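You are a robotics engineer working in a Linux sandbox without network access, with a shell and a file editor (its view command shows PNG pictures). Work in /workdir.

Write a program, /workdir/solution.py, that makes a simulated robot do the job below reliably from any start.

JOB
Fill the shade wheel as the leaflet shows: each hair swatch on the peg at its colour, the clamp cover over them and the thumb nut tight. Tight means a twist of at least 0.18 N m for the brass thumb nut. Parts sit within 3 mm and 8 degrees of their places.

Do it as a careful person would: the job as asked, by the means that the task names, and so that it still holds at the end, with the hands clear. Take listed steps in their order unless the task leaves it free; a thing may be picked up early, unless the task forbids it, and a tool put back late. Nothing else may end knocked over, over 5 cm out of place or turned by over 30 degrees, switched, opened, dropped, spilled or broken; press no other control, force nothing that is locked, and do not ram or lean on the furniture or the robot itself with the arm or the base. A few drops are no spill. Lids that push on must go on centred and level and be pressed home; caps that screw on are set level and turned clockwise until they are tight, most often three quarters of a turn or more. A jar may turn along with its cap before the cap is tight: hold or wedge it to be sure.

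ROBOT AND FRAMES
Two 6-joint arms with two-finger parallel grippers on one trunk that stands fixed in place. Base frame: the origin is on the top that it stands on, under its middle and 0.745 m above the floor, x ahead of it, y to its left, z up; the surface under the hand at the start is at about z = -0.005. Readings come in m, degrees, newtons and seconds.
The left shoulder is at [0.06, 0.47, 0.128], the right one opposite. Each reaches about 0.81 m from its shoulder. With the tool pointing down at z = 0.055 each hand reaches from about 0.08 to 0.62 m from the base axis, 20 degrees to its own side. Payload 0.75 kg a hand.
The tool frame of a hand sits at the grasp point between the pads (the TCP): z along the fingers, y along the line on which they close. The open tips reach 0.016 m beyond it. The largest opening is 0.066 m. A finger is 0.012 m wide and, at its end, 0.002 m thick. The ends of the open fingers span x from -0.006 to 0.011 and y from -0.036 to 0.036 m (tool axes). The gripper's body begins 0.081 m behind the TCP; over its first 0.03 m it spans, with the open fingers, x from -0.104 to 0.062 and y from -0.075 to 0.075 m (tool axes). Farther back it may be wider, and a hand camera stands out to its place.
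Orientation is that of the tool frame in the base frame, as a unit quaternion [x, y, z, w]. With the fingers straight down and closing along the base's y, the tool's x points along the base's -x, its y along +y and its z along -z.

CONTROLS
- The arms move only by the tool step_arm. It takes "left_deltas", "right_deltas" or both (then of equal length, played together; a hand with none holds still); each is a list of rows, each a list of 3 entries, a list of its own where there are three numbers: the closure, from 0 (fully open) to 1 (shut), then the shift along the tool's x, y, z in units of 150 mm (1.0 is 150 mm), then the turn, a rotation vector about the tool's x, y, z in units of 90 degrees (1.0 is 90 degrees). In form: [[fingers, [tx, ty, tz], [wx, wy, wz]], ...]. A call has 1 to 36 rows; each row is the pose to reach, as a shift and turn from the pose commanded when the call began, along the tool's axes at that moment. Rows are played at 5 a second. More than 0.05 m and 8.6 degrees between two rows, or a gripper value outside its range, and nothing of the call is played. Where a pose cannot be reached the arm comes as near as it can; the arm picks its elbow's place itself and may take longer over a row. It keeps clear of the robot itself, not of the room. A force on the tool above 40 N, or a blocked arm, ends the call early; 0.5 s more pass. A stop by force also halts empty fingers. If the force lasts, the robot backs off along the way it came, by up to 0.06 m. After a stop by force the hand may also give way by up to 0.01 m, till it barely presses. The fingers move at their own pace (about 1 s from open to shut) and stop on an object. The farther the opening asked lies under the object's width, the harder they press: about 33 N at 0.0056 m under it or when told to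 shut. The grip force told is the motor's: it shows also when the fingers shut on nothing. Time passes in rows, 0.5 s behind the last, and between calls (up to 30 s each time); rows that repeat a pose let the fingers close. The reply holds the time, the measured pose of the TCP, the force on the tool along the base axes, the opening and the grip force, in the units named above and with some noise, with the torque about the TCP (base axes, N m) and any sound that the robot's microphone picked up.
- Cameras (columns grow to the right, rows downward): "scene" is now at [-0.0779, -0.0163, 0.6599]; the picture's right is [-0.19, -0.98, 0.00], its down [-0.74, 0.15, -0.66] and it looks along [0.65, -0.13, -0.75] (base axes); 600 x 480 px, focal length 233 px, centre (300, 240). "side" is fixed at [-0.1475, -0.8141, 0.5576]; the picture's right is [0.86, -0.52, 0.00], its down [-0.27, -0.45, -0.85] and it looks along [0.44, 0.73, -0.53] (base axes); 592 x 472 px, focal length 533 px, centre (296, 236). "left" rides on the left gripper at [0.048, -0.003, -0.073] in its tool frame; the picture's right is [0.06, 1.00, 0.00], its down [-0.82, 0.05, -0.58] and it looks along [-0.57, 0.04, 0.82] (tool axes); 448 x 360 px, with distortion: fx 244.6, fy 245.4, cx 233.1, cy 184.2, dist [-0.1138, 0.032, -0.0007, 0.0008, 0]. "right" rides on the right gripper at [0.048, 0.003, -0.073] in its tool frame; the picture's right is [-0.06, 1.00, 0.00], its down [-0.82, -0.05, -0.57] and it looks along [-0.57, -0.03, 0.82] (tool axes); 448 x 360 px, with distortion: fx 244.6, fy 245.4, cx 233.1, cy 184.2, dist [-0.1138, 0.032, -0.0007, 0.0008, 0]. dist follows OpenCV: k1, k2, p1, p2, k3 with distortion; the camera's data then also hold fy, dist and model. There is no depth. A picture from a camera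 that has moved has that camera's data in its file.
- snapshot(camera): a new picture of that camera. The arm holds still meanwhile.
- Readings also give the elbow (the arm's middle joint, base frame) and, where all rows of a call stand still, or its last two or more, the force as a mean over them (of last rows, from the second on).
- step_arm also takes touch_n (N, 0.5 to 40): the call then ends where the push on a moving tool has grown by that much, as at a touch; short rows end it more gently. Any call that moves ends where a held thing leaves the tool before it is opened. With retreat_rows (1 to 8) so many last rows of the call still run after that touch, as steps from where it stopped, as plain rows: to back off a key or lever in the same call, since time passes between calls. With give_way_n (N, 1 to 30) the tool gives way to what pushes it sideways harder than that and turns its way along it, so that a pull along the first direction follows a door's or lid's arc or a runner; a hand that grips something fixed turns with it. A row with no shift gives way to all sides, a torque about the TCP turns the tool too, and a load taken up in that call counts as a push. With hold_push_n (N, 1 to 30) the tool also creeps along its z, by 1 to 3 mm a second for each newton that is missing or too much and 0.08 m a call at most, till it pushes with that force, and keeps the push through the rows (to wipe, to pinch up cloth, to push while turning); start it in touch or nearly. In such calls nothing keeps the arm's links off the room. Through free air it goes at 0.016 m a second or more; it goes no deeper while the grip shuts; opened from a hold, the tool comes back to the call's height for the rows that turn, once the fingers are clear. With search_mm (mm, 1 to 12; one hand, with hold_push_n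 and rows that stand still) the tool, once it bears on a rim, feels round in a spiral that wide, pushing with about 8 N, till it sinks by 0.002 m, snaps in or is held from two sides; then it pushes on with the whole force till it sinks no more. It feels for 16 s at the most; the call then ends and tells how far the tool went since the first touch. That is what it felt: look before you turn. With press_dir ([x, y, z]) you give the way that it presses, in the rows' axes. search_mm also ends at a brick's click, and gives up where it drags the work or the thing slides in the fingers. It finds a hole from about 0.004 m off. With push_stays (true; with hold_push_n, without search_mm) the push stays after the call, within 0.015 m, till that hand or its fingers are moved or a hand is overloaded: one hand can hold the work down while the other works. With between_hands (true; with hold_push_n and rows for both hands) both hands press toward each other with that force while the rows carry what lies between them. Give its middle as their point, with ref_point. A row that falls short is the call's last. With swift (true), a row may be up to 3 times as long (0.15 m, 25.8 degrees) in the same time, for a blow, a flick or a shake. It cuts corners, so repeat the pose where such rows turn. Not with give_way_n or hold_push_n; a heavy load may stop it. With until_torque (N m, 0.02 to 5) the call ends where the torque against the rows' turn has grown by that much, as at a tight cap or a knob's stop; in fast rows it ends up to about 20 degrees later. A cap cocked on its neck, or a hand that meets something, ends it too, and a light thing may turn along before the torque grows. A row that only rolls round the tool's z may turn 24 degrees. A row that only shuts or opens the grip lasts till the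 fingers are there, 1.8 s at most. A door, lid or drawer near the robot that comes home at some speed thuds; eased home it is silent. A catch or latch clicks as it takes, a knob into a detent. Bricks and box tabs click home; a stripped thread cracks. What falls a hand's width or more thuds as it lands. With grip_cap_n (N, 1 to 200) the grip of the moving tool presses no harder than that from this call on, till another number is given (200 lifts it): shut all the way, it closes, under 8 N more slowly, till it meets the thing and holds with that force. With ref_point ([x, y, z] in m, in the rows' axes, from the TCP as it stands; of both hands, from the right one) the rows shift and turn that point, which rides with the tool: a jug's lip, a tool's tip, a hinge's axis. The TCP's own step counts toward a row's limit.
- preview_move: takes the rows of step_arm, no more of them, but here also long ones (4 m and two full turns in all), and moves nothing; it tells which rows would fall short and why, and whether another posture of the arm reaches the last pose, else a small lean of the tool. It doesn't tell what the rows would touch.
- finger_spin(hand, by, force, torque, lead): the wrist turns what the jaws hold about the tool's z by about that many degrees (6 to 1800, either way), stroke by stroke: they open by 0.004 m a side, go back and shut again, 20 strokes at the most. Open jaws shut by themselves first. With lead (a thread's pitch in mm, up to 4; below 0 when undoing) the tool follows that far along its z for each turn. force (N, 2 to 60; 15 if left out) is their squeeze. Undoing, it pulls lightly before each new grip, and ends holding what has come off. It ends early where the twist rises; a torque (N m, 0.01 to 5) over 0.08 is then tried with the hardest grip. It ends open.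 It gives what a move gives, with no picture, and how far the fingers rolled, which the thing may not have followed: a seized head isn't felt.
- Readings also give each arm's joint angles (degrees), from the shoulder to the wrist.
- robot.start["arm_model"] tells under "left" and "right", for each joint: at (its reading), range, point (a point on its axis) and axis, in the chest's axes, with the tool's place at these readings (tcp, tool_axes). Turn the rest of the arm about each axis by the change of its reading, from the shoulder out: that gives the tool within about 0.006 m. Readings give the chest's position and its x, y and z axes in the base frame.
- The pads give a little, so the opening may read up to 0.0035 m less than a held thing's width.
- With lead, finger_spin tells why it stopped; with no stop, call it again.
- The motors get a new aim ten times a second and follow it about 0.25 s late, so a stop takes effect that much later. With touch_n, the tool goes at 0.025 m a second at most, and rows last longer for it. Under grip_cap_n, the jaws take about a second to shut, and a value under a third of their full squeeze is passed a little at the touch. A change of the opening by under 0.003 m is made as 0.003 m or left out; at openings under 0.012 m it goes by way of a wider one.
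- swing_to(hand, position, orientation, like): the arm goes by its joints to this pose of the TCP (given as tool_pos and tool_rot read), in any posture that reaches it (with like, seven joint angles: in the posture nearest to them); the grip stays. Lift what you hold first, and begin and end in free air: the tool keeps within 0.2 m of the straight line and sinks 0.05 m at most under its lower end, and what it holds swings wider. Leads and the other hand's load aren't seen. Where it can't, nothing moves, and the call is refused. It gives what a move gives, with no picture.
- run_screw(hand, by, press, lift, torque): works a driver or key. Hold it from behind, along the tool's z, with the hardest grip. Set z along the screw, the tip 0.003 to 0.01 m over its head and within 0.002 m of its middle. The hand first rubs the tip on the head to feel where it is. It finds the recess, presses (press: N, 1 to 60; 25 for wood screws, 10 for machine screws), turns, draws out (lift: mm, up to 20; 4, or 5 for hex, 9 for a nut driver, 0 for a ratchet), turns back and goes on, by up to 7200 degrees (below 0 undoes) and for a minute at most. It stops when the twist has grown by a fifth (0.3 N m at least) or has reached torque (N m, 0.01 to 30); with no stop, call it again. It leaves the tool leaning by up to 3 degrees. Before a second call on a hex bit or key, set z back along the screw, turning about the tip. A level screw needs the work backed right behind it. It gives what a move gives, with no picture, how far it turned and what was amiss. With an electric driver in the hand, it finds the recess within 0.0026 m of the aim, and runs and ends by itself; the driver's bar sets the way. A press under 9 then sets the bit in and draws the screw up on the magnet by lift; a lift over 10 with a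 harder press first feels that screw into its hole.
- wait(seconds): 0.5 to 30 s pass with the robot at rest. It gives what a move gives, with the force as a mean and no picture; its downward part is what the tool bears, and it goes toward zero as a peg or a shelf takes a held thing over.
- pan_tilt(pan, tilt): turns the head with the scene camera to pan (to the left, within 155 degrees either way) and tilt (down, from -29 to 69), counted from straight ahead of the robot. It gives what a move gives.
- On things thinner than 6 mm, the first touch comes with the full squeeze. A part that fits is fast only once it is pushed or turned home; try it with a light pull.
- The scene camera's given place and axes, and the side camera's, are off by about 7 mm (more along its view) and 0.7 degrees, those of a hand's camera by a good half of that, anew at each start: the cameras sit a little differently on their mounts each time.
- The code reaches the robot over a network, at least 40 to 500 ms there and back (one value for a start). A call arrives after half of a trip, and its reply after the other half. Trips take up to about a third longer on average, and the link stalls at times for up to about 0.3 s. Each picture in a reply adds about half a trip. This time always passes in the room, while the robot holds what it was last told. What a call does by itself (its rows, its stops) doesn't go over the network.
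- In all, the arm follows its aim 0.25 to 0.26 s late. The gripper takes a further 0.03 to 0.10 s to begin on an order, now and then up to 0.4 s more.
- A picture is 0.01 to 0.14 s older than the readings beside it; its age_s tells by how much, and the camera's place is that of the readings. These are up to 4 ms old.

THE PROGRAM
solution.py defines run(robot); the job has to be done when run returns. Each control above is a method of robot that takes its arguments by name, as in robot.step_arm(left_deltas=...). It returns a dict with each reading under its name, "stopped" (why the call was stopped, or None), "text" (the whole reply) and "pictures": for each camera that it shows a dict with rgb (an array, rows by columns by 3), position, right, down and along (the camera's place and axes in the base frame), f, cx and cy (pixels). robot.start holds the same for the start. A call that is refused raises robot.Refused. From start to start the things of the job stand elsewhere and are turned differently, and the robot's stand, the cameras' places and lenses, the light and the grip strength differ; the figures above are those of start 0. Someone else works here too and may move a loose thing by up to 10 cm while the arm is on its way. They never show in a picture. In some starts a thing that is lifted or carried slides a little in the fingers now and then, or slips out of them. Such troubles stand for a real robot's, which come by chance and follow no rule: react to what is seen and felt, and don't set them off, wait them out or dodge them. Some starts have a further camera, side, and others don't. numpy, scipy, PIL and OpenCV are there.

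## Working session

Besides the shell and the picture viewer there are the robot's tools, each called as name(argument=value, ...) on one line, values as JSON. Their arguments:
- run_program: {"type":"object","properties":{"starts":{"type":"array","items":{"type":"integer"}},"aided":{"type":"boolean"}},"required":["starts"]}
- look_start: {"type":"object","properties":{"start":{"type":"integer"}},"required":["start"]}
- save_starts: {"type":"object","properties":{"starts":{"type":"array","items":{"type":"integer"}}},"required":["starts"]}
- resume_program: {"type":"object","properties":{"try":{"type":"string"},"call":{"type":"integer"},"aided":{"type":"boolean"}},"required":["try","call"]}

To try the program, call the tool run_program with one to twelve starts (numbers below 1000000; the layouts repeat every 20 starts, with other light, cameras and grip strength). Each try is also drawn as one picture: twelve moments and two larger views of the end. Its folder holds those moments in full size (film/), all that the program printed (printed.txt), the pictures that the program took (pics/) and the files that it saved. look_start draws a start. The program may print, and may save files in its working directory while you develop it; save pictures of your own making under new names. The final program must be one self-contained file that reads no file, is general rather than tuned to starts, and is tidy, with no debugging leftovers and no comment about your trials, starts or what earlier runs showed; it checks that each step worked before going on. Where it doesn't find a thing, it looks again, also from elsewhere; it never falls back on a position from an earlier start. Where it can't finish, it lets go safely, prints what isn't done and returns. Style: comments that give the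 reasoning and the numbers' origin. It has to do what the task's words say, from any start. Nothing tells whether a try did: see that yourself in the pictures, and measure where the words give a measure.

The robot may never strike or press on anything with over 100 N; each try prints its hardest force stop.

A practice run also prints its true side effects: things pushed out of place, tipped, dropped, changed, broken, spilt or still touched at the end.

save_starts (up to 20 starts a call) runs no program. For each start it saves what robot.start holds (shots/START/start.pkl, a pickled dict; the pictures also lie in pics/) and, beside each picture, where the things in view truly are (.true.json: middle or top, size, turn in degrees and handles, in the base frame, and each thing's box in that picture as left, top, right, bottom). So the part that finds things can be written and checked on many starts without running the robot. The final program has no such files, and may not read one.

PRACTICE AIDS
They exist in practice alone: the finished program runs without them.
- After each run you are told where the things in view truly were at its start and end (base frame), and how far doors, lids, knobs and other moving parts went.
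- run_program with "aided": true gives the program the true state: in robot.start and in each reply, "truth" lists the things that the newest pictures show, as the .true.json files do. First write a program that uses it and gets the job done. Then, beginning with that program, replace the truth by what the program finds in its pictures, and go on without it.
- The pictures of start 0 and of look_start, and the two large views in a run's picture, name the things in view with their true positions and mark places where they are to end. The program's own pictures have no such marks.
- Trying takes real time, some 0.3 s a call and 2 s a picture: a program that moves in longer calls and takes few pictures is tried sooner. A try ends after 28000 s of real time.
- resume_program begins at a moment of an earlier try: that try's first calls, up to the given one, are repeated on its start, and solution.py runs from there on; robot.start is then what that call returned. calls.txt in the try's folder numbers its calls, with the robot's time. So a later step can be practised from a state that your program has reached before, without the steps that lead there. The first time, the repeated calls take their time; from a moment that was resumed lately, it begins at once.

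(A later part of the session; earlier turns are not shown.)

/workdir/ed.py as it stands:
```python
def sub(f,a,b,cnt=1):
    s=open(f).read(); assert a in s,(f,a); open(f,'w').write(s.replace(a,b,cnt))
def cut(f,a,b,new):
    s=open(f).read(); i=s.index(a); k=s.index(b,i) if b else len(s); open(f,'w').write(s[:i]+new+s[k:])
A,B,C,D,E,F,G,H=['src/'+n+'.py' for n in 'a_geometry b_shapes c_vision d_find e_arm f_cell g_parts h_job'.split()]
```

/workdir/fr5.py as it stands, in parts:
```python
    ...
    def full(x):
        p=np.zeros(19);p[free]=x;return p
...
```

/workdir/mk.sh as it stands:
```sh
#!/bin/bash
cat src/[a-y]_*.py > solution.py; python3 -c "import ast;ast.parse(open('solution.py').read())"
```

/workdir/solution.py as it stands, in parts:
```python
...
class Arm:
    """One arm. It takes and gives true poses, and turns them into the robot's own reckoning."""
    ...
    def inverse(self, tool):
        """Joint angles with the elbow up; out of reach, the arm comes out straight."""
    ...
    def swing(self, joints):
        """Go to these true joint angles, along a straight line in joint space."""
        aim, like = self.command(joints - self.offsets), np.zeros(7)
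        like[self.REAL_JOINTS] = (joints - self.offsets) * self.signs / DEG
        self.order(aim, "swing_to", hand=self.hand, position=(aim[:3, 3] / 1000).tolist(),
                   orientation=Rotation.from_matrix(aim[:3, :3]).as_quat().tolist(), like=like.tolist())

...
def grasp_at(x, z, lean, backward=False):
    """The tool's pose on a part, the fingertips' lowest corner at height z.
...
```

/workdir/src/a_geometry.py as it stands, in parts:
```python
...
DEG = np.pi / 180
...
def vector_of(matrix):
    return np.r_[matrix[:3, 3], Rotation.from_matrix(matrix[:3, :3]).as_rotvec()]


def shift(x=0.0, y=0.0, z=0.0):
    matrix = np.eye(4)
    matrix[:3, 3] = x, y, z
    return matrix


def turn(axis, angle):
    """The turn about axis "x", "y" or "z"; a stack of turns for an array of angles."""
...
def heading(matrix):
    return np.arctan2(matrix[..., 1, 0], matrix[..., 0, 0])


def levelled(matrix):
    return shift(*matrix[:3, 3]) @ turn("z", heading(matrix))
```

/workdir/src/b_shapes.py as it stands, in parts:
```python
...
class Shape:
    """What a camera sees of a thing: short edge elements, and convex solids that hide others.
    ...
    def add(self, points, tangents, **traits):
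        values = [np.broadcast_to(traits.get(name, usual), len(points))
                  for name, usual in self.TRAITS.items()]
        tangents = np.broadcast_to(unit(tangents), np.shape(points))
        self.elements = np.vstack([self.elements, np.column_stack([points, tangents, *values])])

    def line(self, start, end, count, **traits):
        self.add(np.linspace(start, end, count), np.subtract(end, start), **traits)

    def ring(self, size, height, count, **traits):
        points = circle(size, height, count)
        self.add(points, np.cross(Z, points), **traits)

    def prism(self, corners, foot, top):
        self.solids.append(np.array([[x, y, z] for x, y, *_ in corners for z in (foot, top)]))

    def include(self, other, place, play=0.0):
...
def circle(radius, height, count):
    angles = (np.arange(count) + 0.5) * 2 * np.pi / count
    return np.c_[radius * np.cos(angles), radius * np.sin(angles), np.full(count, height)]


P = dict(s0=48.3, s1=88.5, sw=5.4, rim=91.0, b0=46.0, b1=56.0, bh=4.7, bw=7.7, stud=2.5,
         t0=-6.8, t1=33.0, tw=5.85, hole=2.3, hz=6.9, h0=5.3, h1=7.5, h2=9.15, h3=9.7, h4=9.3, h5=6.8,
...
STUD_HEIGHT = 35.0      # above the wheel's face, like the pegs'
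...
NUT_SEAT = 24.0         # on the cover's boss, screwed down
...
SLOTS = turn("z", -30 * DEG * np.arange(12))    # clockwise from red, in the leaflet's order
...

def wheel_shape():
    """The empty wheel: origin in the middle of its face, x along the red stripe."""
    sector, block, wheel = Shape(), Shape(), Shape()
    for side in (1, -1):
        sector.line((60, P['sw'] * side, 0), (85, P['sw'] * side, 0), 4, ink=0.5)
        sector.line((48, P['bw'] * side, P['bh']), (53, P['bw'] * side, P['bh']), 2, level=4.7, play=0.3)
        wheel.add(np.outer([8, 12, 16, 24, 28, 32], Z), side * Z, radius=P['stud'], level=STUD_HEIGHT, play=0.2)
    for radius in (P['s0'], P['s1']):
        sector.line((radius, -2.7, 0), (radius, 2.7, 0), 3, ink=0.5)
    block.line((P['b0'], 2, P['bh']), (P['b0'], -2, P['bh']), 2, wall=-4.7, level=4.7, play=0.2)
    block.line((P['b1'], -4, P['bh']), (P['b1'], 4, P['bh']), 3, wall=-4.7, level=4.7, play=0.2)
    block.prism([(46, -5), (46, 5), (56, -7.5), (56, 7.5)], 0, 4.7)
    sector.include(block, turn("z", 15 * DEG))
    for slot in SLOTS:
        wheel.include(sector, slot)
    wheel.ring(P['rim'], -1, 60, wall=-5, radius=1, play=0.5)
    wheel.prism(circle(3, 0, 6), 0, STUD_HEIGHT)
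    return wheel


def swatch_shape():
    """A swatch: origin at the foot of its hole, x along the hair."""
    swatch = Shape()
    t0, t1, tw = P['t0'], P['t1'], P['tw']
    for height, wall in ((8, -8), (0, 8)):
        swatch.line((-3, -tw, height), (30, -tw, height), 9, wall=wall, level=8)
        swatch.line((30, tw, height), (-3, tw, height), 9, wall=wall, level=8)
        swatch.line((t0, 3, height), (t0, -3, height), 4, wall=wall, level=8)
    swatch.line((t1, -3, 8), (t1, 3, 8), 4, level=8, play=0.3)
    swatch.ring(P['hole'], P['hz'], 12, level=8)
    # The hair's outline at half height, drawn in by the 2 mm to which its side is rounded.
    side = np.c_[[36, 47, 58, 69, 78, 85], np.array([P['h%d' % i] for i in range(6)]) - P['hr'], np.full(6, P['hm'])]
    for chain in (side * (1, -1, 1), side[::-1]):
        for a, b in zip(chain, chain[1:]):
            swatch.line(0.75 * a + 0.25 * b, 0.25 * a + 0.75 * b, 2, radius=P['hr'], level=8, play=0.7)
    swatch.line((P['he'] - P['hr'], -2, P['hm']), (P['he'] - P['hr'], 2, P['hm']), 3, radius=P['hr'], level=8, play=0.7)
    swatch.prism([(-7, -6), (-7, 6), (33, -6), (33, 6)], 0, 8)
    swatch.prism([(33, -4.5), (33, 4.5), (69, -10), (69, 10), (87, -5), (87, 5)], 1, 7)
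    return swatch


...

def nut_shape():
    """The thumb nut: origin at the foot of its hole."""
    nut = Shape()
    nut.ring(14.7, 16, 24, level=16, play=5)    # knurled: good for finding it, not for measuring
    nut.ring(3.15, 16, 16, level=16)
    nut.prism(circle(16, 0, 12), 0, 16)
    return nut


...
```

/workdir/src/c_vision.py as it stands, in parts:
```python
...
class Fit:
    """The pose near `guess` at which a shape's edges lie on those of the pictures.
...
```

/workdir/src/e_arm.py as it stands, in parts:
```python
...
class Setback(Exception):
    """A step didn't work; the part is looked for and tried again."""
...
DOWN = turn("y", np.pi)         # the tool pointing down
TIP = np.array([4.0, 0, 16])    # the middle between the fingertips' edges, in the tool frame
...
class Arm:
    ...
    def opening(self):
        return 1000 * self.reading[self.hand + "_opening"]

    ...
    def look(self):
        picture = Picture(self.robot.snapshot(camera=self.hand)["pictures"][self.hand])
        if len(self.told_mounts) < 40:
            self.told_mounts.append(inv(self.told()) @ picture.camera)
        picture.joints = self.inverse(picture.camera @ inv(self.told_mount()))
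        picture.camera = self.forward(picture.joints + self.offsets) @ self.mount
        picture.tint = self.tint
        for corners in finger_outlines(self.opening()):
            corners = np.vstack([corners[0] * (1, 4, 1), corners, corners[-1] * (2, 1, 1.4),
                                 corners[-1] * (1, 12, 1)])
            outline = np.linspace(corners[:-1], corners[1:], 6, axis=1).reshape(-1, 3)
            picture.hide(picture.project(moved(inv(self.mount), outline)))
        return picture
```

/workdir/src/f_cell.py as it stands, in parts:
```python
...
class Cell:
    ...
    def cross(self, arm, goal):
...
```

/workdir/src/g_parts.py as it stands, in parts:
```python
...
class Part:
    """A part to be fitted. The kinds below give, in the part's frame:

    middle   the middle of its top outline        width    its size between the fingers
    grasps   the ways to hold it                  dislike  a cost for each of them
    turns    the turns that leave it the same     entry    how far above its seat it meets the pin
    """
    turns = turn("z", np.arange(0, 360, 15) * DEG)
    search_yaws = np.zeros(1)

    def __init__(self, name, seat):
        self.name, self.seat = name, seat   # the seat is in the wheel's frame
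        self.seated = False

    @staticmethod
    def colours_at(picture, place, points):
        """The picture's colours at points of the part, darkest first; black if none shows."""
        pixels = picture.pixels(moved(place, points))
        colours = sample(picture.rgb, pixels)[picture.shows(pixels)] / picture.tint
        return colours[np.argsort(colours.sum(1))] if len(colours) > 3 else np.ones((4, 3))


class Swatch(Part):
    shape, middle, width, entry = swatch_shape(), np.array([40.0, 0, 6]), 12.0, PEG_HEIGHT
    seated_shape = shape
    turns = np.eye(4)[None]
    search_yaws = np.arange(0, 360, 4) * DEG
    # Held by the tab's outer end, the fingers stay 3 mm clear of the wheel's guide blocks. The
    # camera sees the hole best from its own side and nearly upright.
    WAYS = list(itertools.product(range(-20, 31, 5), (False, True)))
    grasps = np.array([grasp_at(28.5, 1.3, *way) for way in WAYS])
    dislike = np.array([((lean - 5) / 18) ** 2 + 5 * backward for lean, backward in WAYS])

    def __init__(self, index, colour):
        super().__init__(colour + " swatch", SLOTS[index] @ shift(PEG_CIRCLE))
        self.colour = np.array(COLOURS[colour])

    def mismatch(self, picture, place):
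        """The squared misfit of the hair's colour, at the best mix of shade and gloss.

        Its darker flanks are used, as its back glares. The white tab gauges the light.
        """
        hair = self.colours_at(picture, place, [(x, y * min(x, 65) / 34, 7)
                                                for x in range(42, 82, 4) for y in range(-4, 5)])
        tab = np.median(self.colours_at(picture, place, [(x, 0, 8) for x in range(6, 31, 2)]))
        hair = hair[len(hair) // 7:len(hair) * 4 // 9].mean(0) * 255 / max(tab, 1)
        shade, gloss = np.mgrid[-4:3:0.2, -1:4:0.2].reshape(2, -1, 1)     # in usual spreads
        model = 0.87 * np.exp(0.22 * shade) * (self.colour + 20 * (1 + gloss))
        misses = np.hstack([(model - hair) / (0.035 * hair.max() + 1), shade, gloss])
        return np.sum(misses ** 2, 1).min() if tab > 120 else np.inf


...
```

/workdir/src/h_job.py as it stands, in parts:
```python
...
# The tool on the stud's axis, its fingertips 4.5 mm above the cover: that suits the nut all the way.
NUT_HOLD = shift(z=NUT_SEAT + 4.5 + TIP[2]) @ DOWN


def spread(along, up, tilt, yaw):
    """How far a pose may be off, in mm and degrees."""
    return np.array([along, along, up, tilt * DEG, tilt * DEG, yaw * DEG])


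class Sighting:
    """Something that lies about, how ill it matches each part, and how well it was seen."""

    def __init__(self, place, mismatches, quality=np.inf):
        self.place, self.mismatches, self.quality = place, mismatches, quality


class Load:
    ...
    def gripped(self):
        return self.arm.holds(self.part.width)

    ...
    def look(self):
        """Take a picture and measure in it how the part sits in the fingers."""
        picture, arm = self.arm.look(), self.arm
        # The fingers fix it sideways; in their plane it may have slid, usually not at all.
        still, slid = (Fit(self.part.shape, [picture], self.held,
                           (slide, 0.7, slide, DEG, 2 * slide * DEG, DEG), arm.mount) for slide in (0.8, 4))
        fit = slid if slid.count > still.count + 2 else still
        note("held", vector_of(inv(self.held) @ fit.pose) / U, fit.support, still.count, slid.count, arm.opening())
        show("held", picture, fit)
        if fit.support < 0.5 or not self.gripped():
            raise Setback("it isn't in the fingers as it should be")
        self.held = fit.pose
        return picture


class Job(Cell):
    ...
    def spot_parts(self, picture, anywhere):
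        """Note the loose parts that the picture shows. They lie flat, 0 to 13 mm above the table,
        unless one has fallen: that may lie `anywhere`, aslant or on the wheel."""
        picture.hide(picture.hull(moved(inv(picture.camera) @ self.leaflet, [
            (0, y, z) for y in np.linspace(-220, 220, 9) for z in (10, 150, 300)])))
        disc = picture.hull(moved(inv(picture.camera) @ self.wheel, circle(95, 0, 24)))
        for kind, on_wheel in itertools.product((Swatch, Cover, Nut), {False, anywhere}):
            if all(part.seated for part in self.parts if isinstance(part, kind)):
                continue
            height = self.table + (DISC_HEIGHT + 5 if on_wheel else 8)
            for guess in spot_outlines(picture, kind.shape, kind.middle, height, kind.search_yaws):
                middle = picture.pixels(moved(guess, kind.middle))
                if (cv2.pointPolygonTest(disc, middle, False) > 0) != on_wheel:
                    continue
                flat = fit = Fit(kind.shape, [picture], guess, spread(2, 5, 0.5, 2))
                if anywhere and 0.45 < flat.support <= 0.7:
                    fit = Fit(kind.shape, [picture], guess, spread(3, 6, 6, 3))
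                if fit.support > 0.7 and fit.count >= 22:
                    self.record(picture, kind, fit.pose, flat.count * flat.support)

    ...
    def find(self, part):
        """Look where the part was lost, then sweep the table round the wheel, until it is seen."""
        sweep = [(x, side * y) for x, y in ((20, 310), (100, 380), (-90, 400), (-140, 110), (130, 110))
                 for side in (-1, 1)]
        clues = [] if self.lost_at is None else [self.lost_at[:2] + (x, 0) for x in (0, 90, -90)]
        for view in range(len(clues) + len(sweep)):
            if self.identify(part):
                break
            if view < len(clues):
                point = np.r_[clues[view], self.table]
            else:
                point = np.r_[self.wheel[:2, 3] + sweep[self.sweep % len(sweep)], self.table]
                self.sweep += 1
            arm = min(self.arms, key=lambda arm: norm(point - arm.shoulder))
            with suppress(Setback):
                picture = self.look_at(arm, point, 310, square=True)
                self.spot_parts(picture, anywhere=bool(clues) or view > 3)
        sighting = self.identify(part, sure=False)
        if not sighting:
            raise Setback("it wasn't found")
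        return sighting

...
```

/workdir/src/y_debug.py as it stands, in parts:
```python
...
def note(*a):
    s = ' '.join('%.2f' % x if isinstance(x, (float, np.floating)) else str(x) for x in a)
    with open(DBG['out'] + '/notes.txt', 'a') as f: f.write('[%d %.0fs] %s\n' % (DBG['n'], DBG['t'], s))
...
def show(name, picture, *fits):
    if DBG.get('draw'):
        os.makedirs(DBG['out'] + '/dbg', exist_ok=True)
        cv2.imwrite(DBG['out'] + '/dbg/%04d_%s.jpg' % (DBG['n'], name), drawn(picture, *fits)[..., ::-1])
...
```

```bash
cd /workdir && python3 - <<'E'
from ed import *
# spread() moves to geometry
cut(H,"def spread(","class Sighting","")
sub(A,"def levelled(matrix):\n    return shift(*matrix[:3, 3]) @ turn(\"z\", heading(matrix))\n","""def levelled(matrix):
    return shift(*matrix[:3, 3]) @ turn("z", heading(matrix))


def spread(along, up, tilt, yaw):
    \"\"\"How far a pose may be off, in mm and degrees.\"\"\"
    return np.array([along, along, up, tilt * DEG, tilt * DEG, yaw * DEG])


def spread_in_fingers(slide, tip):
    \"\"\"The same for a held part: the fingers fix it sideways, but it may slide and tip between them.\"\"\"
    return np.array([slide, 0.7, slide, DEG, tip * DEG, DEG])
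""")
sub(G,"""    search_yaws = np.zeros(1)
""","""    search_yaws = np.zeros(1)
    # When held: how much it usually shifts between two pictures, and about which point; and by how
    # much its edges seem displaced so close to the camera.
    creep, pivot, glare = spread_in_fingers(0.8, 1.6), shift(), 0.0
""")
sub(G,"""    dislike = np.array([((lean - 5) / 18) ** 2 + 5 * backward for lean, backward in WAYS])
""","""    dislike = np.array([((lean - 5) / 18) ** 2 + 5 * backward for lean, backward in WAYS])
    creep, pivot, glare = spread_in_fingers(0.45, 4), shift(28.5), 0.2      # white blooms by 0.5 px
""")
cut(H,"        picture, arm = self.arm.look(), self.arm\n","        return picture\n\n\nclass Job","""        picture, part, shape = self.arm.look(), self.part, Shape()
        shape.include(part.shape, inv(part.pivot), part.glare)
        still, slid = (Fit(shape, [picture], self.held @ part.pivot, leeway, self.arm.mount)
                       for leeway in (part.creep, spread_in_fingers(4, 8)))
        fit = slid if slid.count > still.count + 3 else still   # a few edges agree by chance
        note("held", vector_of(inv(self.held @ part.pivot) @ fit.pose) / U, fit.support, still.count, slid.count, self.arm.opening())
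        show("held", picture, fit)
        if fit.support < 0.55 or not self.gripped():
            raise Setback("it isn't in the fingers as it should be")
        self.held = fit.pose @ inv(part.pivot)
""")
cut(H,"        sweep = [(x, side * y)","        clues =","")
sub(H,"len(clues) + len(sweep)","len(clues) + len(SWEEP)")
sub(H,"""                point = np.r_[self.wheel[:2, 3] + sweep[self.sweep % len(sweep)], self.table]
""","""                rounds, index = divmod(self.sweep, len(SWEEP))      # each round from a little aside
                point = np.r_[SWEEP[index] + (0, 25, -25)[rounds % 3], self.table]
""")
sub(H,"sweep the table round the wheel,","sweep the table,")
sub(H,"NUT_HOLD = shift(z=NUT_SEAT + 4.5 + TIP[2]) @ DOWN\n","""NUT_HOLD = shift(z=NUT_SEAT + 4.5 + TIP[2]) @ DOWN
# Views that cover the table within reach. Past the fingers a picture shows a strip about 165 mm
# deep, so they are close enough together for a swatch (94 mm) to show whole in one of them.
SWEEP = np.array([(x, side * y) for x, y in (
    (300, 320), (400, 260), (250, 320), (200, 200), (350, 380), (450, 380), (300, 130), (200, 440),
    (500, 150), (130, 100)) for side in (-1, 1)])
""")
# inline the sizes
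s=open(B).read()
import re
i=s.index("P = dict(");k=s.index("DISC_HEIGHT")
s=s[:i]+s[k:]
open(B,'w').write(s)
cut(B,"def wheel_shape","def nut_shape",'''def wheel_shape():
    """The empty wheel: origin in the middle of its face, x along the red stripe.

    Each sector has a stripe with a printed outline, and a guide block beside it.
    """
    sector, block, wheel = Shape(), Shape(), Shape()
    for side in (1, -1):
        sector.line((60, 5.4 * side, 0), (85, 5.4 * side, 0), 4, ink=0.5)
        sector.line((48, 7.7 * side, 4.7), (53, 7.7 * side, 4.7), 2, level=4.7, play=0.3)
        wheel.add(np.outer([8, 12, 16, 24, 28, 32], Z), side * Z,
                  radius=2.5, level=STUD_HEIGHT, play=0.2)
    for end in (48.3, 88.5):
        sector.line((end, -2.7, 0), (end, 2.7, 0), 3, ink=0.5)
    block.line((46, 2, 4.7), (46, -2, 4.7), 2, wall=-4.7, level=4.7, play=0.2)
    block.line((56, -4, 4.7), (56, 4, 4.7), 3, wall=-4.7, level=4.7, play=0.2)
    block.prism([(46, -5), (46, 5), (56, -7.5), (56, 7.5)], 0, 4.7)
    sector.include(block, turn("z", 15 * DEG))
    for slot in SLOTS:
        wheel.include(sector, slot)
    wheel.ring(91, -1, 60, wall=-5, radius=1, play=0.5)
    wheel.prism(circle(3, 0, 6), 0, STUD_HEIGHT)
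    return wheel


def swatch_shape():
    """A swatch, a white tab with a lock of hair: origin at the foot of its hole, x along the hair."""
    swatch = Shape()
    for height, wall in ((8, -8), (0, 8)):
        swatch.line((-3, -5.85, height), (30, -5.85, height), 9, wall=wall, level=8)
        swatch.line((30, 5.85, height), (-3, 5.85, height), 9, wall=wall, level=8)
        swatch.line((-6.8, 3, height), (-6.8, -3, height), 4, wall=wall, level=8)
    swatch.line((33, -3, 8), (33, 3, 8), 4, level=8, play=0.3)
    swatch.ring(2.3, 6.9, 12, level=8)
    # The hair's outline at half height, drawn in by the radius to which its side is rounded.
    hair = dict(radius=3.8, level=8, play=0.7)
    side = np.c_[[36, 47, 58, 69, 78, 85], [1.5, 3.7, 5.35, 5.9, 5.5, 3.0], np.full(6, 4.3)]
    for chain in (side * (1, -1, 1), side[::-1]):
        for a, b in zip(chain, chain[1:]):
            swatch.line(0.75 * a + 0.25 * b, 0.25 * a + 0.75 * b, 2, **hair)
    swatch.line((84.2, -2, 4.3), (84.2, 2, 4.3), 3, **hair)
    swatch.prism([(-7, -6), (-7, 6), (33, -6), (33, 6)], 0, 8)
    swatch.prism([(33, -4.5), (33, 4.5), (69, -10), (69, 10), (87, -5), (87, 5)], 1, 7)
    return swatch


def cover_shape():
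    """The clamp cover, a disc with a boss: origin at the foot of its hole."""
    cover = Shape()
    cover.ring(41.6, 1.5, 64, radius=1.5, level=4, play=0.2)
    cover.ring(16, 15, 10, wall=-12, level=16, play=0.2)
    cover.ring(3.1, 15, 6, level=16)
    cover.prism(circle(43, 0, 24), 0, 4)
    cover.prism(circle(15, 0, 12), 4, 16)
    return cover


def seated_cover_shape():
    """On the wheel, the cover's dark rim stands out only where it crosses the white tabs."""
    cover, points = Shape(), circle(41.4, 1.5, 120)
    points = points[np.isin(np.arange(120) % 10, (0, 1, 8, 9))]
    cover.add(points, np.cross(Z, points), radius=1.5, play=0.2)
    return cover


''')
E
./mk.sh && python3 -c "import solution" && grep -n "spread" src/c_vision.py | head -3
```

```text
99:    `spread` is how far the guess may be off, along and about its own axes; `in_hand` fits in the
104:    def __init__(self, shape, pictures, guess, spread, mount=None):
105:        self.shape, self.pose, self.spread = shape, guess, np.asarray(spread, float)
```

run_program(starts=[26,28,30,32,33])

```text
start 26: the program ran to its end; ended at 313 s after 239 calls; force stops 0; side effects: none; picture: runs/021_start26/film.png
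truly, at the start (base frame, m): shade wheel stand middle [0.26, 0.042, 0.034], turned -82.0 degrees; red hair swatch middle [0.21, -0.175, 0.012], turned -6.0 degrees; orange hair swatch middle [0.196, -0.324, 0.012], turned -6.0 degrees; yellow hair swatch middle [0.276, 0.339, 0.012], turned -13.0 degrees; green hair swatch middle [0.191, -0.374, 0.012], turned -6.0 degrees; teal hair swatch middle [0.309, 0.485, 0.012], turned -13.0 degrees; blue hair swatch middle [0.254, 0.242, 0.012], turned -13.0 degrees; purple hair swatch middle [0.205, -0.224, 0.012], turned -6.0 degrees; pink hair swatch middle [0.287, 0.388, 0.012], turned -13.0 degrees; white hair swatch middle [0.215, -0.125, 0.012], turned -6.0 degrees; grey hair swatch middle [0.201, -0.274, 0.012], turned -6.0 degrees; brown hair swatch middle [0.298, 0.437, 0.012], turned -13.0 degrees; black hair swatch middle [0.265, 0.29, 0.012], turned -13.0 degrees; clamp cover middle [0.384, 0.261, 0.009], turned 13.0 degrees; brass thumb nut middle [0.332, -0.232, 0.009], turned 75.0 degrees; cream parts board middle [0.334, 0.352, 0.001], turned -103.0 degrees
truly, at the end (base frame, m): shade wheel stand middle [0.26, 0.042, 0.034], turned -82.0 degrees; red hair swatch middle [0.336, 0.054, 0.043], turned 8.0 degrees; orange hair swatch middle [0.332, 0.015, 0.043], turned -21.0 degrees; yellow hair swatch middle [0.309, -0.018, 0.043], turned -51.0 degrees; green hair swatch middle [0.191, -0.374, 0.012], turned -6.0 degrees; teal hair swatch middle [0.309, 0.485, 0.012], turned -13.0 degrees; blue hair swatch middle [0.254, 0.242, 0.012], turned -13.0 degrees; purple hair swatch middle [0.205, -0.224, 0.012], turned -6.0 degrees; pink hair swatch middle [0.287, 0.388, 0.012], turned -13.0 degrees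; white hair swatch middle [0.215, -0.125, 0.012], turned -6.0 degrees; grey hair swatch middle [0.201, -0.274, 0.012], turned -6.0 degrees; brown hair swatch middle [0.298, 0.437, 0.012], turned -13.0 degrees; black hair swatch middle [0.265, 0.29, 0.012], turned -13.0 degrees; clamp cover middle [0.384, 0.261, 0.009], turned 13.0 degrees; brass thumb nut middle [0.332, -0.232, 0.009], turned 75.0 degrees; green parts board middle [0.256, -0.254, 0.001], turned -96.0 degrees
green swatch: the fingers didn't get down beside it
green swatch: the fingers didn't get down beside it
green swatch: the fingers didn't get down beside it
green swatch: the fingers didn't get down beside it
green swatch: the fingers didn't get down beside it
green swatch: the fingers didn't get down beside it
green swatch: the fingers didn't get down beside it
green swatch: it wasn't found
Giving up: the green swatch couldn't be fitted
Not done: the green swatch isn't in its place; the teal swatch isn't in its place; the blue swatch isn't in its place; the purple swatch isn't in its place; the pink swatch isn't in its place; the white swatch isn't in its place; the grey swatch isn't in its place; the brown swatch isn't in its place; the black swatch isn't in its place; the clamp cover isn't in its place; the thumb nut isn't in its place; the thumb nut isn't tight

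start 28: the program ran to its end; ended at 33 s after 17 calls; force stops 0; side effects: none; picture: runs/021_start28/film.png
truly, at the start (base frame, m): shade wheel stand middle [0.317, -0.013, 0.03], turned -176.0 degrees; red hair swatch middle [0.283, -0.243, 0.008], turned 10.0 degrees; orange hair swatch middle [0.308, -0.391, 0.008], turned 10.0 degrees; yellow hair swatch middle [0.243, 0.284, 0.008], turned 2.0 degrees; green hair swatch middle [0.316, -0.441, 0.008], turned 10.0 degrees; teal hair swatch middle [0.239, 0.434, 0.008], turned 2.0 degrees; blue hair swatch middle [0.246, 0.184, 0.008], turned 2.0 degrees; purple hair swatch middle [0.291, -0.293, 0.008], turned 10.0 degrees; pink hair swatch middle [0.242, 0.334, 0.008], turned 2.0 degrees; white hair swatch middle [0.275, -0.194, 0.008], turned 10.0 degrees; grey hair swatch middle [0.3, -0.342, 0.008], turned 10.0 degrees; brown hair swatch middle [0.241, 0.384, 0.008], turned 2.0 degrees; black hair swatch middle [0.245, 0.234, 0.008], turned 2.0 degrees; clamp cover middle [0.363, 0.252, 0.005], turned -88.0 degrees; brass thumb nut middle [0.387, -0.223, 0.005], turned 40.0 degrees; cream parts board middle [0.296, 0.31, -0.003], turned -88.0 degrees
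truly, at the end (base frame, m): shade wheel stand middle [0.313, 0.038, 0.03], turned -176.0 degrees; red hair swatch middle [0.283, -0.243, 0.008], turned 10.0 degrees; orange hair swatch middle [0.308, -0.391, 0.008], turned 10.0 degrees; yellow hair swatch middle [0.243, 0.284, 0.008], turned 2.0 degrees; green hair swatch middle [0.316, -0.441, 0.008], turned 10.0 degrees; teal hair swatch middle [0.239, 0.434, 0.008], turned 2.0 degrees; blue hair swatch middle [0.246, 0.184, 0.008], turned 2.0 degrees; purple hair swatch middle [0.291, -0.293, 0.008], turned 10.0 degrees; pink hair swatch middle [0.242, 0.334, 0.008], turned 2.0 degrees; white hair swatch middle [0.275, -0.194, 0.008], turned 10.0 degrees; grey hair swatch middle [0.3, -0.342, 0.008], turned 10.0 degrees; brown hair swatch middle [0.241, 0.384, 0.008], turned 2.0 degrees; black hair swatch middle [0.245, 0.234, 0.008], turned 2.0 degrees; clamp cover middle [0.363, 0.252, 0.005], turned -88.0 degrees; brass thumb nut middle [0.387, -0.223, 0.005], turned 40.0 degrees; cream parts board middle [0.296, 0.31, -0.003], turned -88.0 degrees
Giving up: the left arm couldn't be calibrated on the wheel
Not done: the red swatch isn't in its place; the orange swatch isn't in its place; the yellow swatch isn't in its place; the green swatch isn't in its place; the teal swatch isn't in its place; the blue swatch isn't in its place; the purple swatch isn't in its place; the pink swatch isn't in its place; the white swatch isn't in its place; the grey swatch isn't in its place; the brown swatch isn't in its place; the black swatch isn't in its place; the clamp cover isn't in its place; the thumb nut isn't in its place; the thumb nut isn't tight

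start 30: the program ran to its end; ended at 624 s after 521 calls; force stops 0; side effects: none; picture: runs/021_start30/film.png
truly, at the start (base frame, m): shade wheel stand middle [0.315, 0.013, 0.038], turned -12.0 degrees; red hair swatch middle [0.236, -0.236, 0.016], turned 0.0 degrees; orange hair swatch middle [0.236, -0.386, 0.016], turned 0.0 degrees; yellow hair swatch middle [0.228, 0.289, 0.016], turned -9.0 degrees; green hair swatch middle [0.236, -0.436, 0.016], turned 0.0 degrees; teal hair swatch middle [0.251, 0.438, 0.016], turned -9.0 degrees; blue hair swatch middle [0.212, 0.191, 0.016], turned -9.0 degrees; purple hair swatch middle [0.236, -0.286, 0.016], turned 0.0 degrees; pink hair swatch middle [0.235, 0.339, 0.016], turned -9.0 degrees; white hair swatch middle [0.236, -0.186, 0.016], turned 0.0 degrees; grey hair swatch middle [0.236, -0.336, 0.016], turned 0.0 degrees; brown hair swatch middle [0.243, 0.388, 0.016], turned -9.0 degrees; black hair swatch middle [0.22, 0.24, 0.016], turned -9.0 degrees; clamp cover middle [0.34, 0.237, 0.013], turned -99.0 degrees; brass thumb nut middle [0.342, -0.223, 0.013], turned 163.0 degrees; cream parts board middle [0.284, 0.306, 0.006], turned -99.0 degrees
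truly, at the end (base frame, m): shade wheel stand middle [0.31, 0.017, 0.038], turned -22.0 degrees; red hair swatch middle [0.339, 0.088, 0.047], turned 68.0 degrees; orange hair swatch middle [0.371, 0.064, 0.047], turned 38.0 degrees; yellow hair swatch middle [0.386, 0.027, 0.047], turned 7.0 degrees; green hair swatch middle [0.38, -0.013, 0.047], turned -23.0 degrees; teal hair swatch middle [0.357, -0.044, 0.047], turned -52.0 degrees; blue hair swatch middle [0.321, -0.059, 0.047], turned -82.0 degrees; purple hair swatch middle [0.281, -0.055, 0.047], turned -111.0 degrees; pink hair swatch middle [0.249, -0.03, 0.047], turned -142.0 degrees; white hair swatch middle [0.233, 0.007, 0.047], turned -172.0 degrees; grey hair swatch middle [0.239, 0.047, 0.047], turned 157.0 degrees; brown hair swatch middle [0.263, 0.078, 0.047], turned 128.0 degrees; black hair swatch middle [0.3, 0.093, 0.047], turned 98.0 degrees; clamp cover middle [0.31, 0.016, 0.059], turned -145.0 degrees; brass thumb nut middle [0.31, 0.017, 0.075], turned -45.0 degrees; green parts board middle [0.289, -0.311, 0.006], turned -90.0 degrees
Done: the wheel is filled and clamped tight.

start 32: the program ran to its end; ended at 313 s after 307 calls; force stops 0; side effects: none; picture: runs/021_start32/film.png
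truly, at the start (base frame, m): shade wheel stand middle [0.323, 0.03, 0.032], turned -105.0 degrees; red hair swatch middle [0.21, -0.171, 0.01], turned -12.0 degrees; orange hair swatch middle [0.179, -0.318, 0.01], turned -12.0 degrees; yellow hair swatch middle [0.285, 0.355, 0.01], turned -12.0 degrees; green hair swatch middle [0.168, -0.367, 0.01], turned -12.0 degrees; teal hair swatch middle [0.316, 0.502, 0.01], turned -12.0 degrees; blue hair swatch middle [0.264, 0.257, 0.01], turned -12.0 degrees; purple hair swatch middle [0.199, -0.22, 0.01], turned -12.0 degrees; pink hair swatch middle [0.295, 0.404, 0.01], turned -12.0 degrees; white hair swatch middle [0.22, -0.122, 0.01], turned -12.0 degrees; grey hair swatch middle [0.189, -0.269, 0.01], turned -12.0 degrees; brown hair swatch middle [0.305, 0.453, 0.01], turned -12.0 degrees; black hair swatch middle [0.274, 0.306, 0.01], turned -12.0 degrees; clamp cover middle [0.383, 0.278, 0.007], turned -24.0 degrees; brass thumb nut middle [0.309, -0.171, 0.007], turned -126.0 degrees; green parts board middle [0.246, -0.256, 0.0], turned -102.0 degrees
truly, at the end (base frame, m): shade wheel stand middle [0.323, 0.03, 0.032], turned -105.0 degrees; red hair swatch middle [0.397, 0.01, 0.041], turned -15.0 degrees; orange hair swatch middle [0.377, -0.024, 0.041], turned -44.0 degrees; yellow hair swatch middle [0.343, -0.045, 0.041], turned -75.0 degrees; green hair swatch middle [0.168, -0.367, 0.01], turned -12.0 degrees; teal hair swatch middle [0.316, 0.502, 0.01], turned -12.0 degrees; blue hair swatch middle [0.264, 0.257, 0.01], turned -12.0 degrees; purple hair swatch middle [0.199, -0.22, 0.01], turned -12.0 degrees; pink hair swatch middle [0.295, 0.404, 0.01], turned -12.0 degrees; white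 hair swatch middle [0.22, -0.122, 0.01], turned -12.0 degrees; grey hair swatch middle [0.189, -0.269, 0.01], turned -12.0 degrees; brown hair swatch middle [0.305, 0.453, 0.01], turned -12.0 degrees; black hair swatch middle [0.274, 0.306, 0.01], turned -12.0 degrees; clamp cover middle [0.383, 0.278, 0.007], turned -24.0 degrees; brass thumb nut middle [0.309, -0.171, 0.007], turned -126.0 degrees; green parts board middle [0.246, -0.256, 0.0], turned -102.0 degrees
green swatch: stopped in row 5 (right hand): the arm was blocked (arm near the robot's body); the commanded pose is now the measured one
green swatch: the right arm refused: row 1 steps farther than a row can; nothing moved
green swatch: it wasn't found
green swatch: it wasn't found
green swatch: it wasn't found
green swatch: it wasn't found
green swatch: it wasn't found
green swatch: it wasn't found
Giving up: the green swatch couldn't be fitted
Not done: the green swatch isn't in its place; the teal swatch isn't in its place; the blue swatch isn't in its place; the purple swatch isn't in its place; the pink swatch isn't in its place; the white swatch isn't in its place; the grey swatch isn't in its place; the brown swatch isn't in its place; the black swatch isn't in its place; the clamp cover isn't in its place; the thumb nut isn't in its place; the thumb nut isn't tight

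start 33: the program ran to its end; ended at 565 s after 504 calls; force stops 0; side effects: none; picture: runs/021_start33/film.png
truly, at the start (base frame, m): shade wheel stand middle [0.299, -0.014, 0.036], turned 78.0 degrees; red hair swatch middle [0.287, -0.251, 0.014], turned 7.0 degrees; orange hair swatch middle [0.307, -0.4, 0.014], turned 7.0 degrees; yellow hair swatch middle [0.244, 0.262, 0.014], turned 2.0 degrees; green hair swatch middle [0.313, -0.449, 0.014], turned 7.0 degrees; teal hair swatch middle [0.239, 0.412, 0.014], turned 2.0 degrees; blue hair swatch middle [0.247, 0.162, 0.014], turned 2.0 degrees; purple hair swatch middle [0.294, -0.3, 0.014], turned 7.0 degrees; pink hair swatch middle [0.242, 0.312, 0.014], turned 2.0 degrees; white hair swatch middle [0.281, -0.201, 0.014], turned 7.0 degrees; grey hair swatch middle [0.3, -0.35, 0.014], turned 7.0 degrees; brown hair swatch middle [0.241, 0.362, 0.014], turned 2.0 degrees; black hair swatch middle [0.246, 0.212, 0.014], turned 2.0 degrees; clamp cover middle [0.372, 0.192, 0.011], turned -116.0 degrees; brass thumb nut middle [0.414, -0.204, 0.011], turned 58.0 degrees; shade wheel leaflet middle [0.595, -0.055, 0.13], turned -84.0 degrees
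truly, at the end (base frame, m): shade wheel stand middle [0.301, -0.017, 0.036], turned 75.0 degrees; red hair swatch middle [0.226, 0.003, 0.045], turned 165.0 degrees; orange hair swatch middle [0.246, 0.038, 0.045], turned 134.0 degrees; yellow hair swatch middle [0.282, 0.058, 0.045], turned 103.0 degrees; green hair swatch middle [0.321, 0.057, 0.045], turned 75.0 degrees; teal hair swatch middle [0.356, 0.036, 0.045], turned 44.0 degrees; blue hair swatch middle [0.375, 0.002, 0.045], turned 14.0 degrees; purple hair swatch middle [0.375, -0.038, 0.045], turned -15.0 degrees; pink hair swatch middle [0.354, -0.073, 0.045], turned -46.0 degrees; white hair swatch middle [0.32, -0.092, 0.045], turned -76.0 degrees; grey hair swatch middle [0.28, -0.091, 0.045], turned -105.0 degrees; brown hair swatch middle [0.246, -0.071, 0.045], turned -136.0 degrees; black hair swatch middle [0.226, -0.036, 0.045], turned -166.0 degrees; clamp cover middle [0.3, -0.017, 0.057], turned 172.0 degrees; brass thumb nut middle [0.301, -0.017, 0.073], turned -70.0 degrees; green parts board middle [0.35, -0.318, 0.004], turned -83.0 degrees
Done: the wheel is filled and clamped tight.
```

```bash
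cd /workdir && cat > nt.sh <<'E'
awk -v a=$2 -v b=$3 '{n=substr($1,2)+0; if(n>=a&&n<=b)print substr($0,1,170)}' runs/$1/notes.txt
E
chmod +x nt.sh; grep -n -A12 "plan green" runs/021_start26/notes.txt | head -24 | cut -c1-170; echo; grep -A22 "plan green" runs/021_start32/notes.txt | head -40| cut -c1-190; echo; cat runs/021_start28/notes.txt; cat tl.py
```

```text
93:[122 180s] plan green swatch 0.00 0.00 0.00
94-[122 180s]   grasp right (5, False)
95-[127 188s] relocate [-0.94 -0.13  0.17 -0.00  0.03  0.15] 0.93 57 57 0.28 7.85
96-[129 190s] relocate [ 0.19 -0.17 -0.78  0.00  0.08  0.02] 0.92 112 111 0.08 7.07
97-[130 191s]    at 8.70 [  1.39   0.45 -23.71] [-0.10 -1.50  7.10] 202.95
98-[131 193s]    at 8.70 [  0.04   2.08 -25.36] [-0.80  0.70  7.20] 204.87
99-[132 195s]    at 8.70 [ -0.13   1.64 -24.33] [ 0.50 -2.30  7.30] 205.62
100-[132 195s] SETBACK green swatch the fingers didn't get down beside it
101-[137 201s] sighting Swatch [ 145.34 -371.82    9.18    0.03    0.07   -6.24] [('green ', 0.4), ('teal s', 87.3)] 0.17
102-[137 201s] sighting Swatch [ 155.80 -272.45    7.88    0.00    0.05   -4.46] [('grey s', 0.4), ('white ', 1.9)] 0.14
103:[137 201s] plan green swatch 0.00 0.00 0.00
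104-[137 201s]   grasp right (5, False)
105-[140 206s] relocate [-0.31 -0.40 -2.11 -0.03  0.04  0.06] 1.00 61 61 0.13 7.07
106-[142 207s] relocate [-0.16 -0.02 -0.03  0.01  0.10 -0.07] 0.98 119 119 0.19 7.04
107-[143 209s]    at 8.68 [  1.24   1.95 -24.98] [ 0.00 -1.80  6.90] 203.86
108-[144 211s]    at 8.68 [  0.15   1.42 -24.75] [ 0.40 -0.50  8.60] 205.87
109-[145 213s]    at 8.68 [  0.44   0.13 -24.36] [ 1.10 -0.30  7.00] 206.26
110-[145 213s] SETBACK green swatch the fingers didn't get down beside it
111-[150 219s] sighting Swatch [ 145.31 -371.51    8.51    0.02    0.09   -6.33] [('green ', 0.5), ('white ', 86.6)] 0.15
112:[150 219s] plan green swatch 0.00 0.00 0.00
113-[150 219s]   grasp right (5, False)
114-[153 224s] relocate [-0.29 -0.58 -1.70 -0.01 -0.01  0.16] 0.97 59 59 0.16 6.81
115-[155 226s] relocate [-0.07 -0.15 -0.17 -0.01  0.03  0.02] 0.97 118 117 0.07 6.64
116-[156 228s]    at 8.32 [  1.44  -0.03 -22.80] [-0.70  1.50  7.20] 204.18

[141 221s] plan green swatch 0.00 0.00 0.00
[141 221s]   grasp right (5, False)
[145 230s] STOP stopped in row 5 (right hand): the arm was blocked (arm near the robot's body); the commanded pose is now the measured one 221.88
[145 230s] SETBACK green swatch stopped in row 5 (right hand): the arm was blocked (arm near the robot's body); the commanded pose is now the measured one
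[151 237s] sighting Swatch [ 133.10 -360.23    8.03    0.01   -0.02  -12.29] [('green ', 0.3), ('grey s', 84.9)] 0.19
[151 237s] plan green swatch 0.00 0.00 0.00
[151 237s]   grasp right (5, False)
[154 242s] relocate [-0.27  0.30 -0.44  0.00  0.07 -0.23] 0.97 59 60 0.17 7.59
[156 244s] relocate [ 0.14 -0.17  0.08 -0.00  0.03  0.13] 0.99 121 120 0.19 7.66
[157 247s]    at 9.36 [  0.07   0.09 -59.54] [ 1.80 -1.30  8.70] 218.72
[157 247s] REFUSED step_arm row 1 steps farther than a row can; nothing moved
[157 247s] SETBACK green swatch the right arm refused: row 1 steps farther than a row can; nothing moved
[157 247s] REFUSED step_arm row 1 steps farther than a row can; nothing moved
[157 247s] REFUSED step_arm row 1 steps farther than a row can; nothing moved
[157 247s] REFUSED step_arm row 1 steps farther than a row can; nothing moved
[157 247s] REFUSED step_arm row 1 steps farther than a row can; nothing moved
[159 253s] REFUSED step_arm row 1 steps farther than a row can; nothing moved
[159 253s] REFUSED step_arm row 1 steps farther than a row can; nothing moved
[159 253s] REFUSED step_arm row 1 steps farther than a row can; nothing moved
[159 253s] REFUSED step_arm row 1 steps farther than a row can; nothing moved
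[159 253s] REFUSED step_arm row 1 steps farther than a row can; nothing moved
[159 253s] REFUSED step_arm row 1 steps farther than a row can; nothing moved
[159 253s] REFUSED step_arm row 1 steps farther than a row can; nothing moved
[159 253s] REFUSED step_arm row 1 steps farther than a row can; nothing moved
[159 253s] REFUSED step_arm row 1 steps farther than a row can; nothing moved
[159 253s] REFUSED step_arm row 1 steps farther than a row can; nothing moved
[159 253s] REFUSED step_arm row 1 steps farther than a row can; nothing moved
[159 253s] REFUSED step_arm row 1 steps farther than a row can; nothing moved

[3 4s] fixtures [323.00 -28.00  38.00   0.00   0.00  -1.54] 0.63 [465.00 120.00  -5.00] 1.00
[5 9s] sight left 0.88 285 [-4.01  0.27 -5.55  3.32 -0.80  0.15]
[7 14s] sight left 0.89 262 [-45.54 -12.55   1.95   0.57  -1.06  -2.01]
[10 17s] sight left 0.84 227 [ 3.51  8.67 14.43  0.70 -0.95  2.56]
[12 23s] sight left 0.88 244 [-4.18 -0.30 -1.89  0.11  0.49  0.21]
[14 27s] sight left 0.90 263 [-0.61 11.21  5.36  2.88 -0.63  0.08]
[16 30s] sight left 0.88 251 [-1.34  0.40 -1.46 -0.08  0.92 -0.02]
from fr2 import *
run=sys.argv[1];L=[l for l in readlog(run) if not isinstance(l[2],str)]
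for d in cmds(run):
    if any(int(a)<=d['i']<=int(b) for a,b in zip(sys.argv[2::2],sys.argv[3::2])):
        r=L[d['i']][2];print(d['i'],d['n'][:5],len(d['c']),r['time_s'],d['p'],round(d['q'][5]/DEG),d['f'],r[d['h']+'_ft_torque'],round(d['open'],1),r[d['h']+'_finger_force'],[l[:50] for l in r['text'].split('\n') if not l.startswith(('left','right','chest','head','time'))])
```

View /workdir/runs/021_start32/film.png

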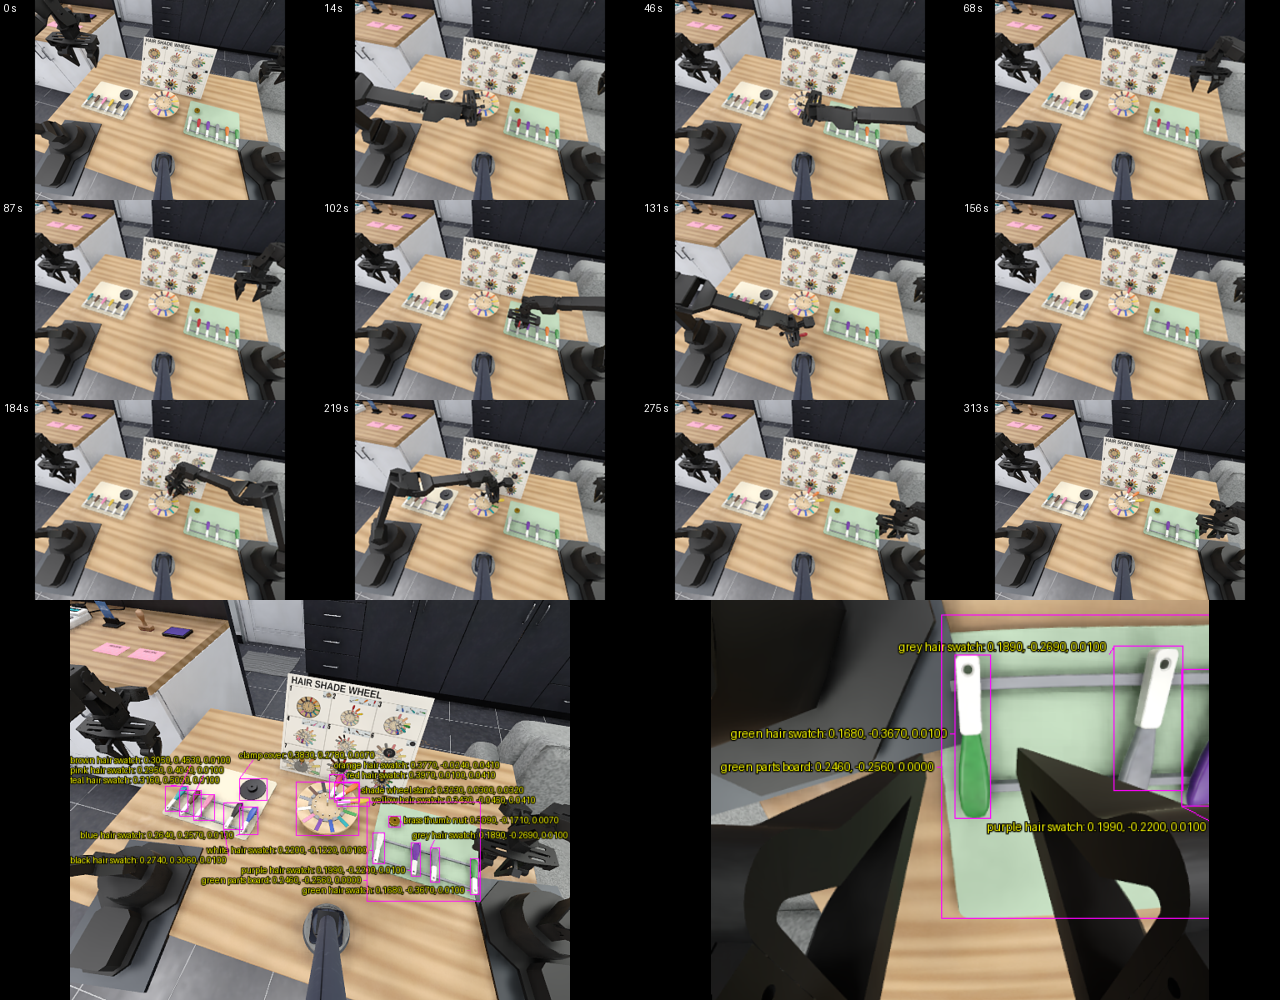

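```bash
cd /workdir && cat > x_probe.py <<'E'

def run(robot):
    arm = Arm(robot, "right")
    arm.swing(arm.inverse(shift(260, -330, 200) @ DOWN))
    place = shift(130, -359, 6) @ turn("z", -12 * DEG)
    first = True
    for back in (False, True):
      for lean in (-20, 0, 10, 20, 30, 40):
        g = place @ grasp_at(28.5, 1.3, -lean if back else lean, back)
        aims = [shift(z=h) @ g for h in (140, 100, 70, 50, 30, 15, 0)]
        steps = [vector_of(inv(arm.aim) @ a) for a in aims]
        rows = [[0.5, (s[:3] / 150).tolist(), (s[3:] / (90 * DEG)).tolist()] for s in steps]
        r = robot.preview_move(right_deltas=rows)
        if first: print({k: v for k, v in dict(r).items() if k != "text"}); first = False
        print(back, lean, r["text"][:420])
E
cat src/[a-y]_*.py x_probe.py > solution.py
```

```text
(no output)
```

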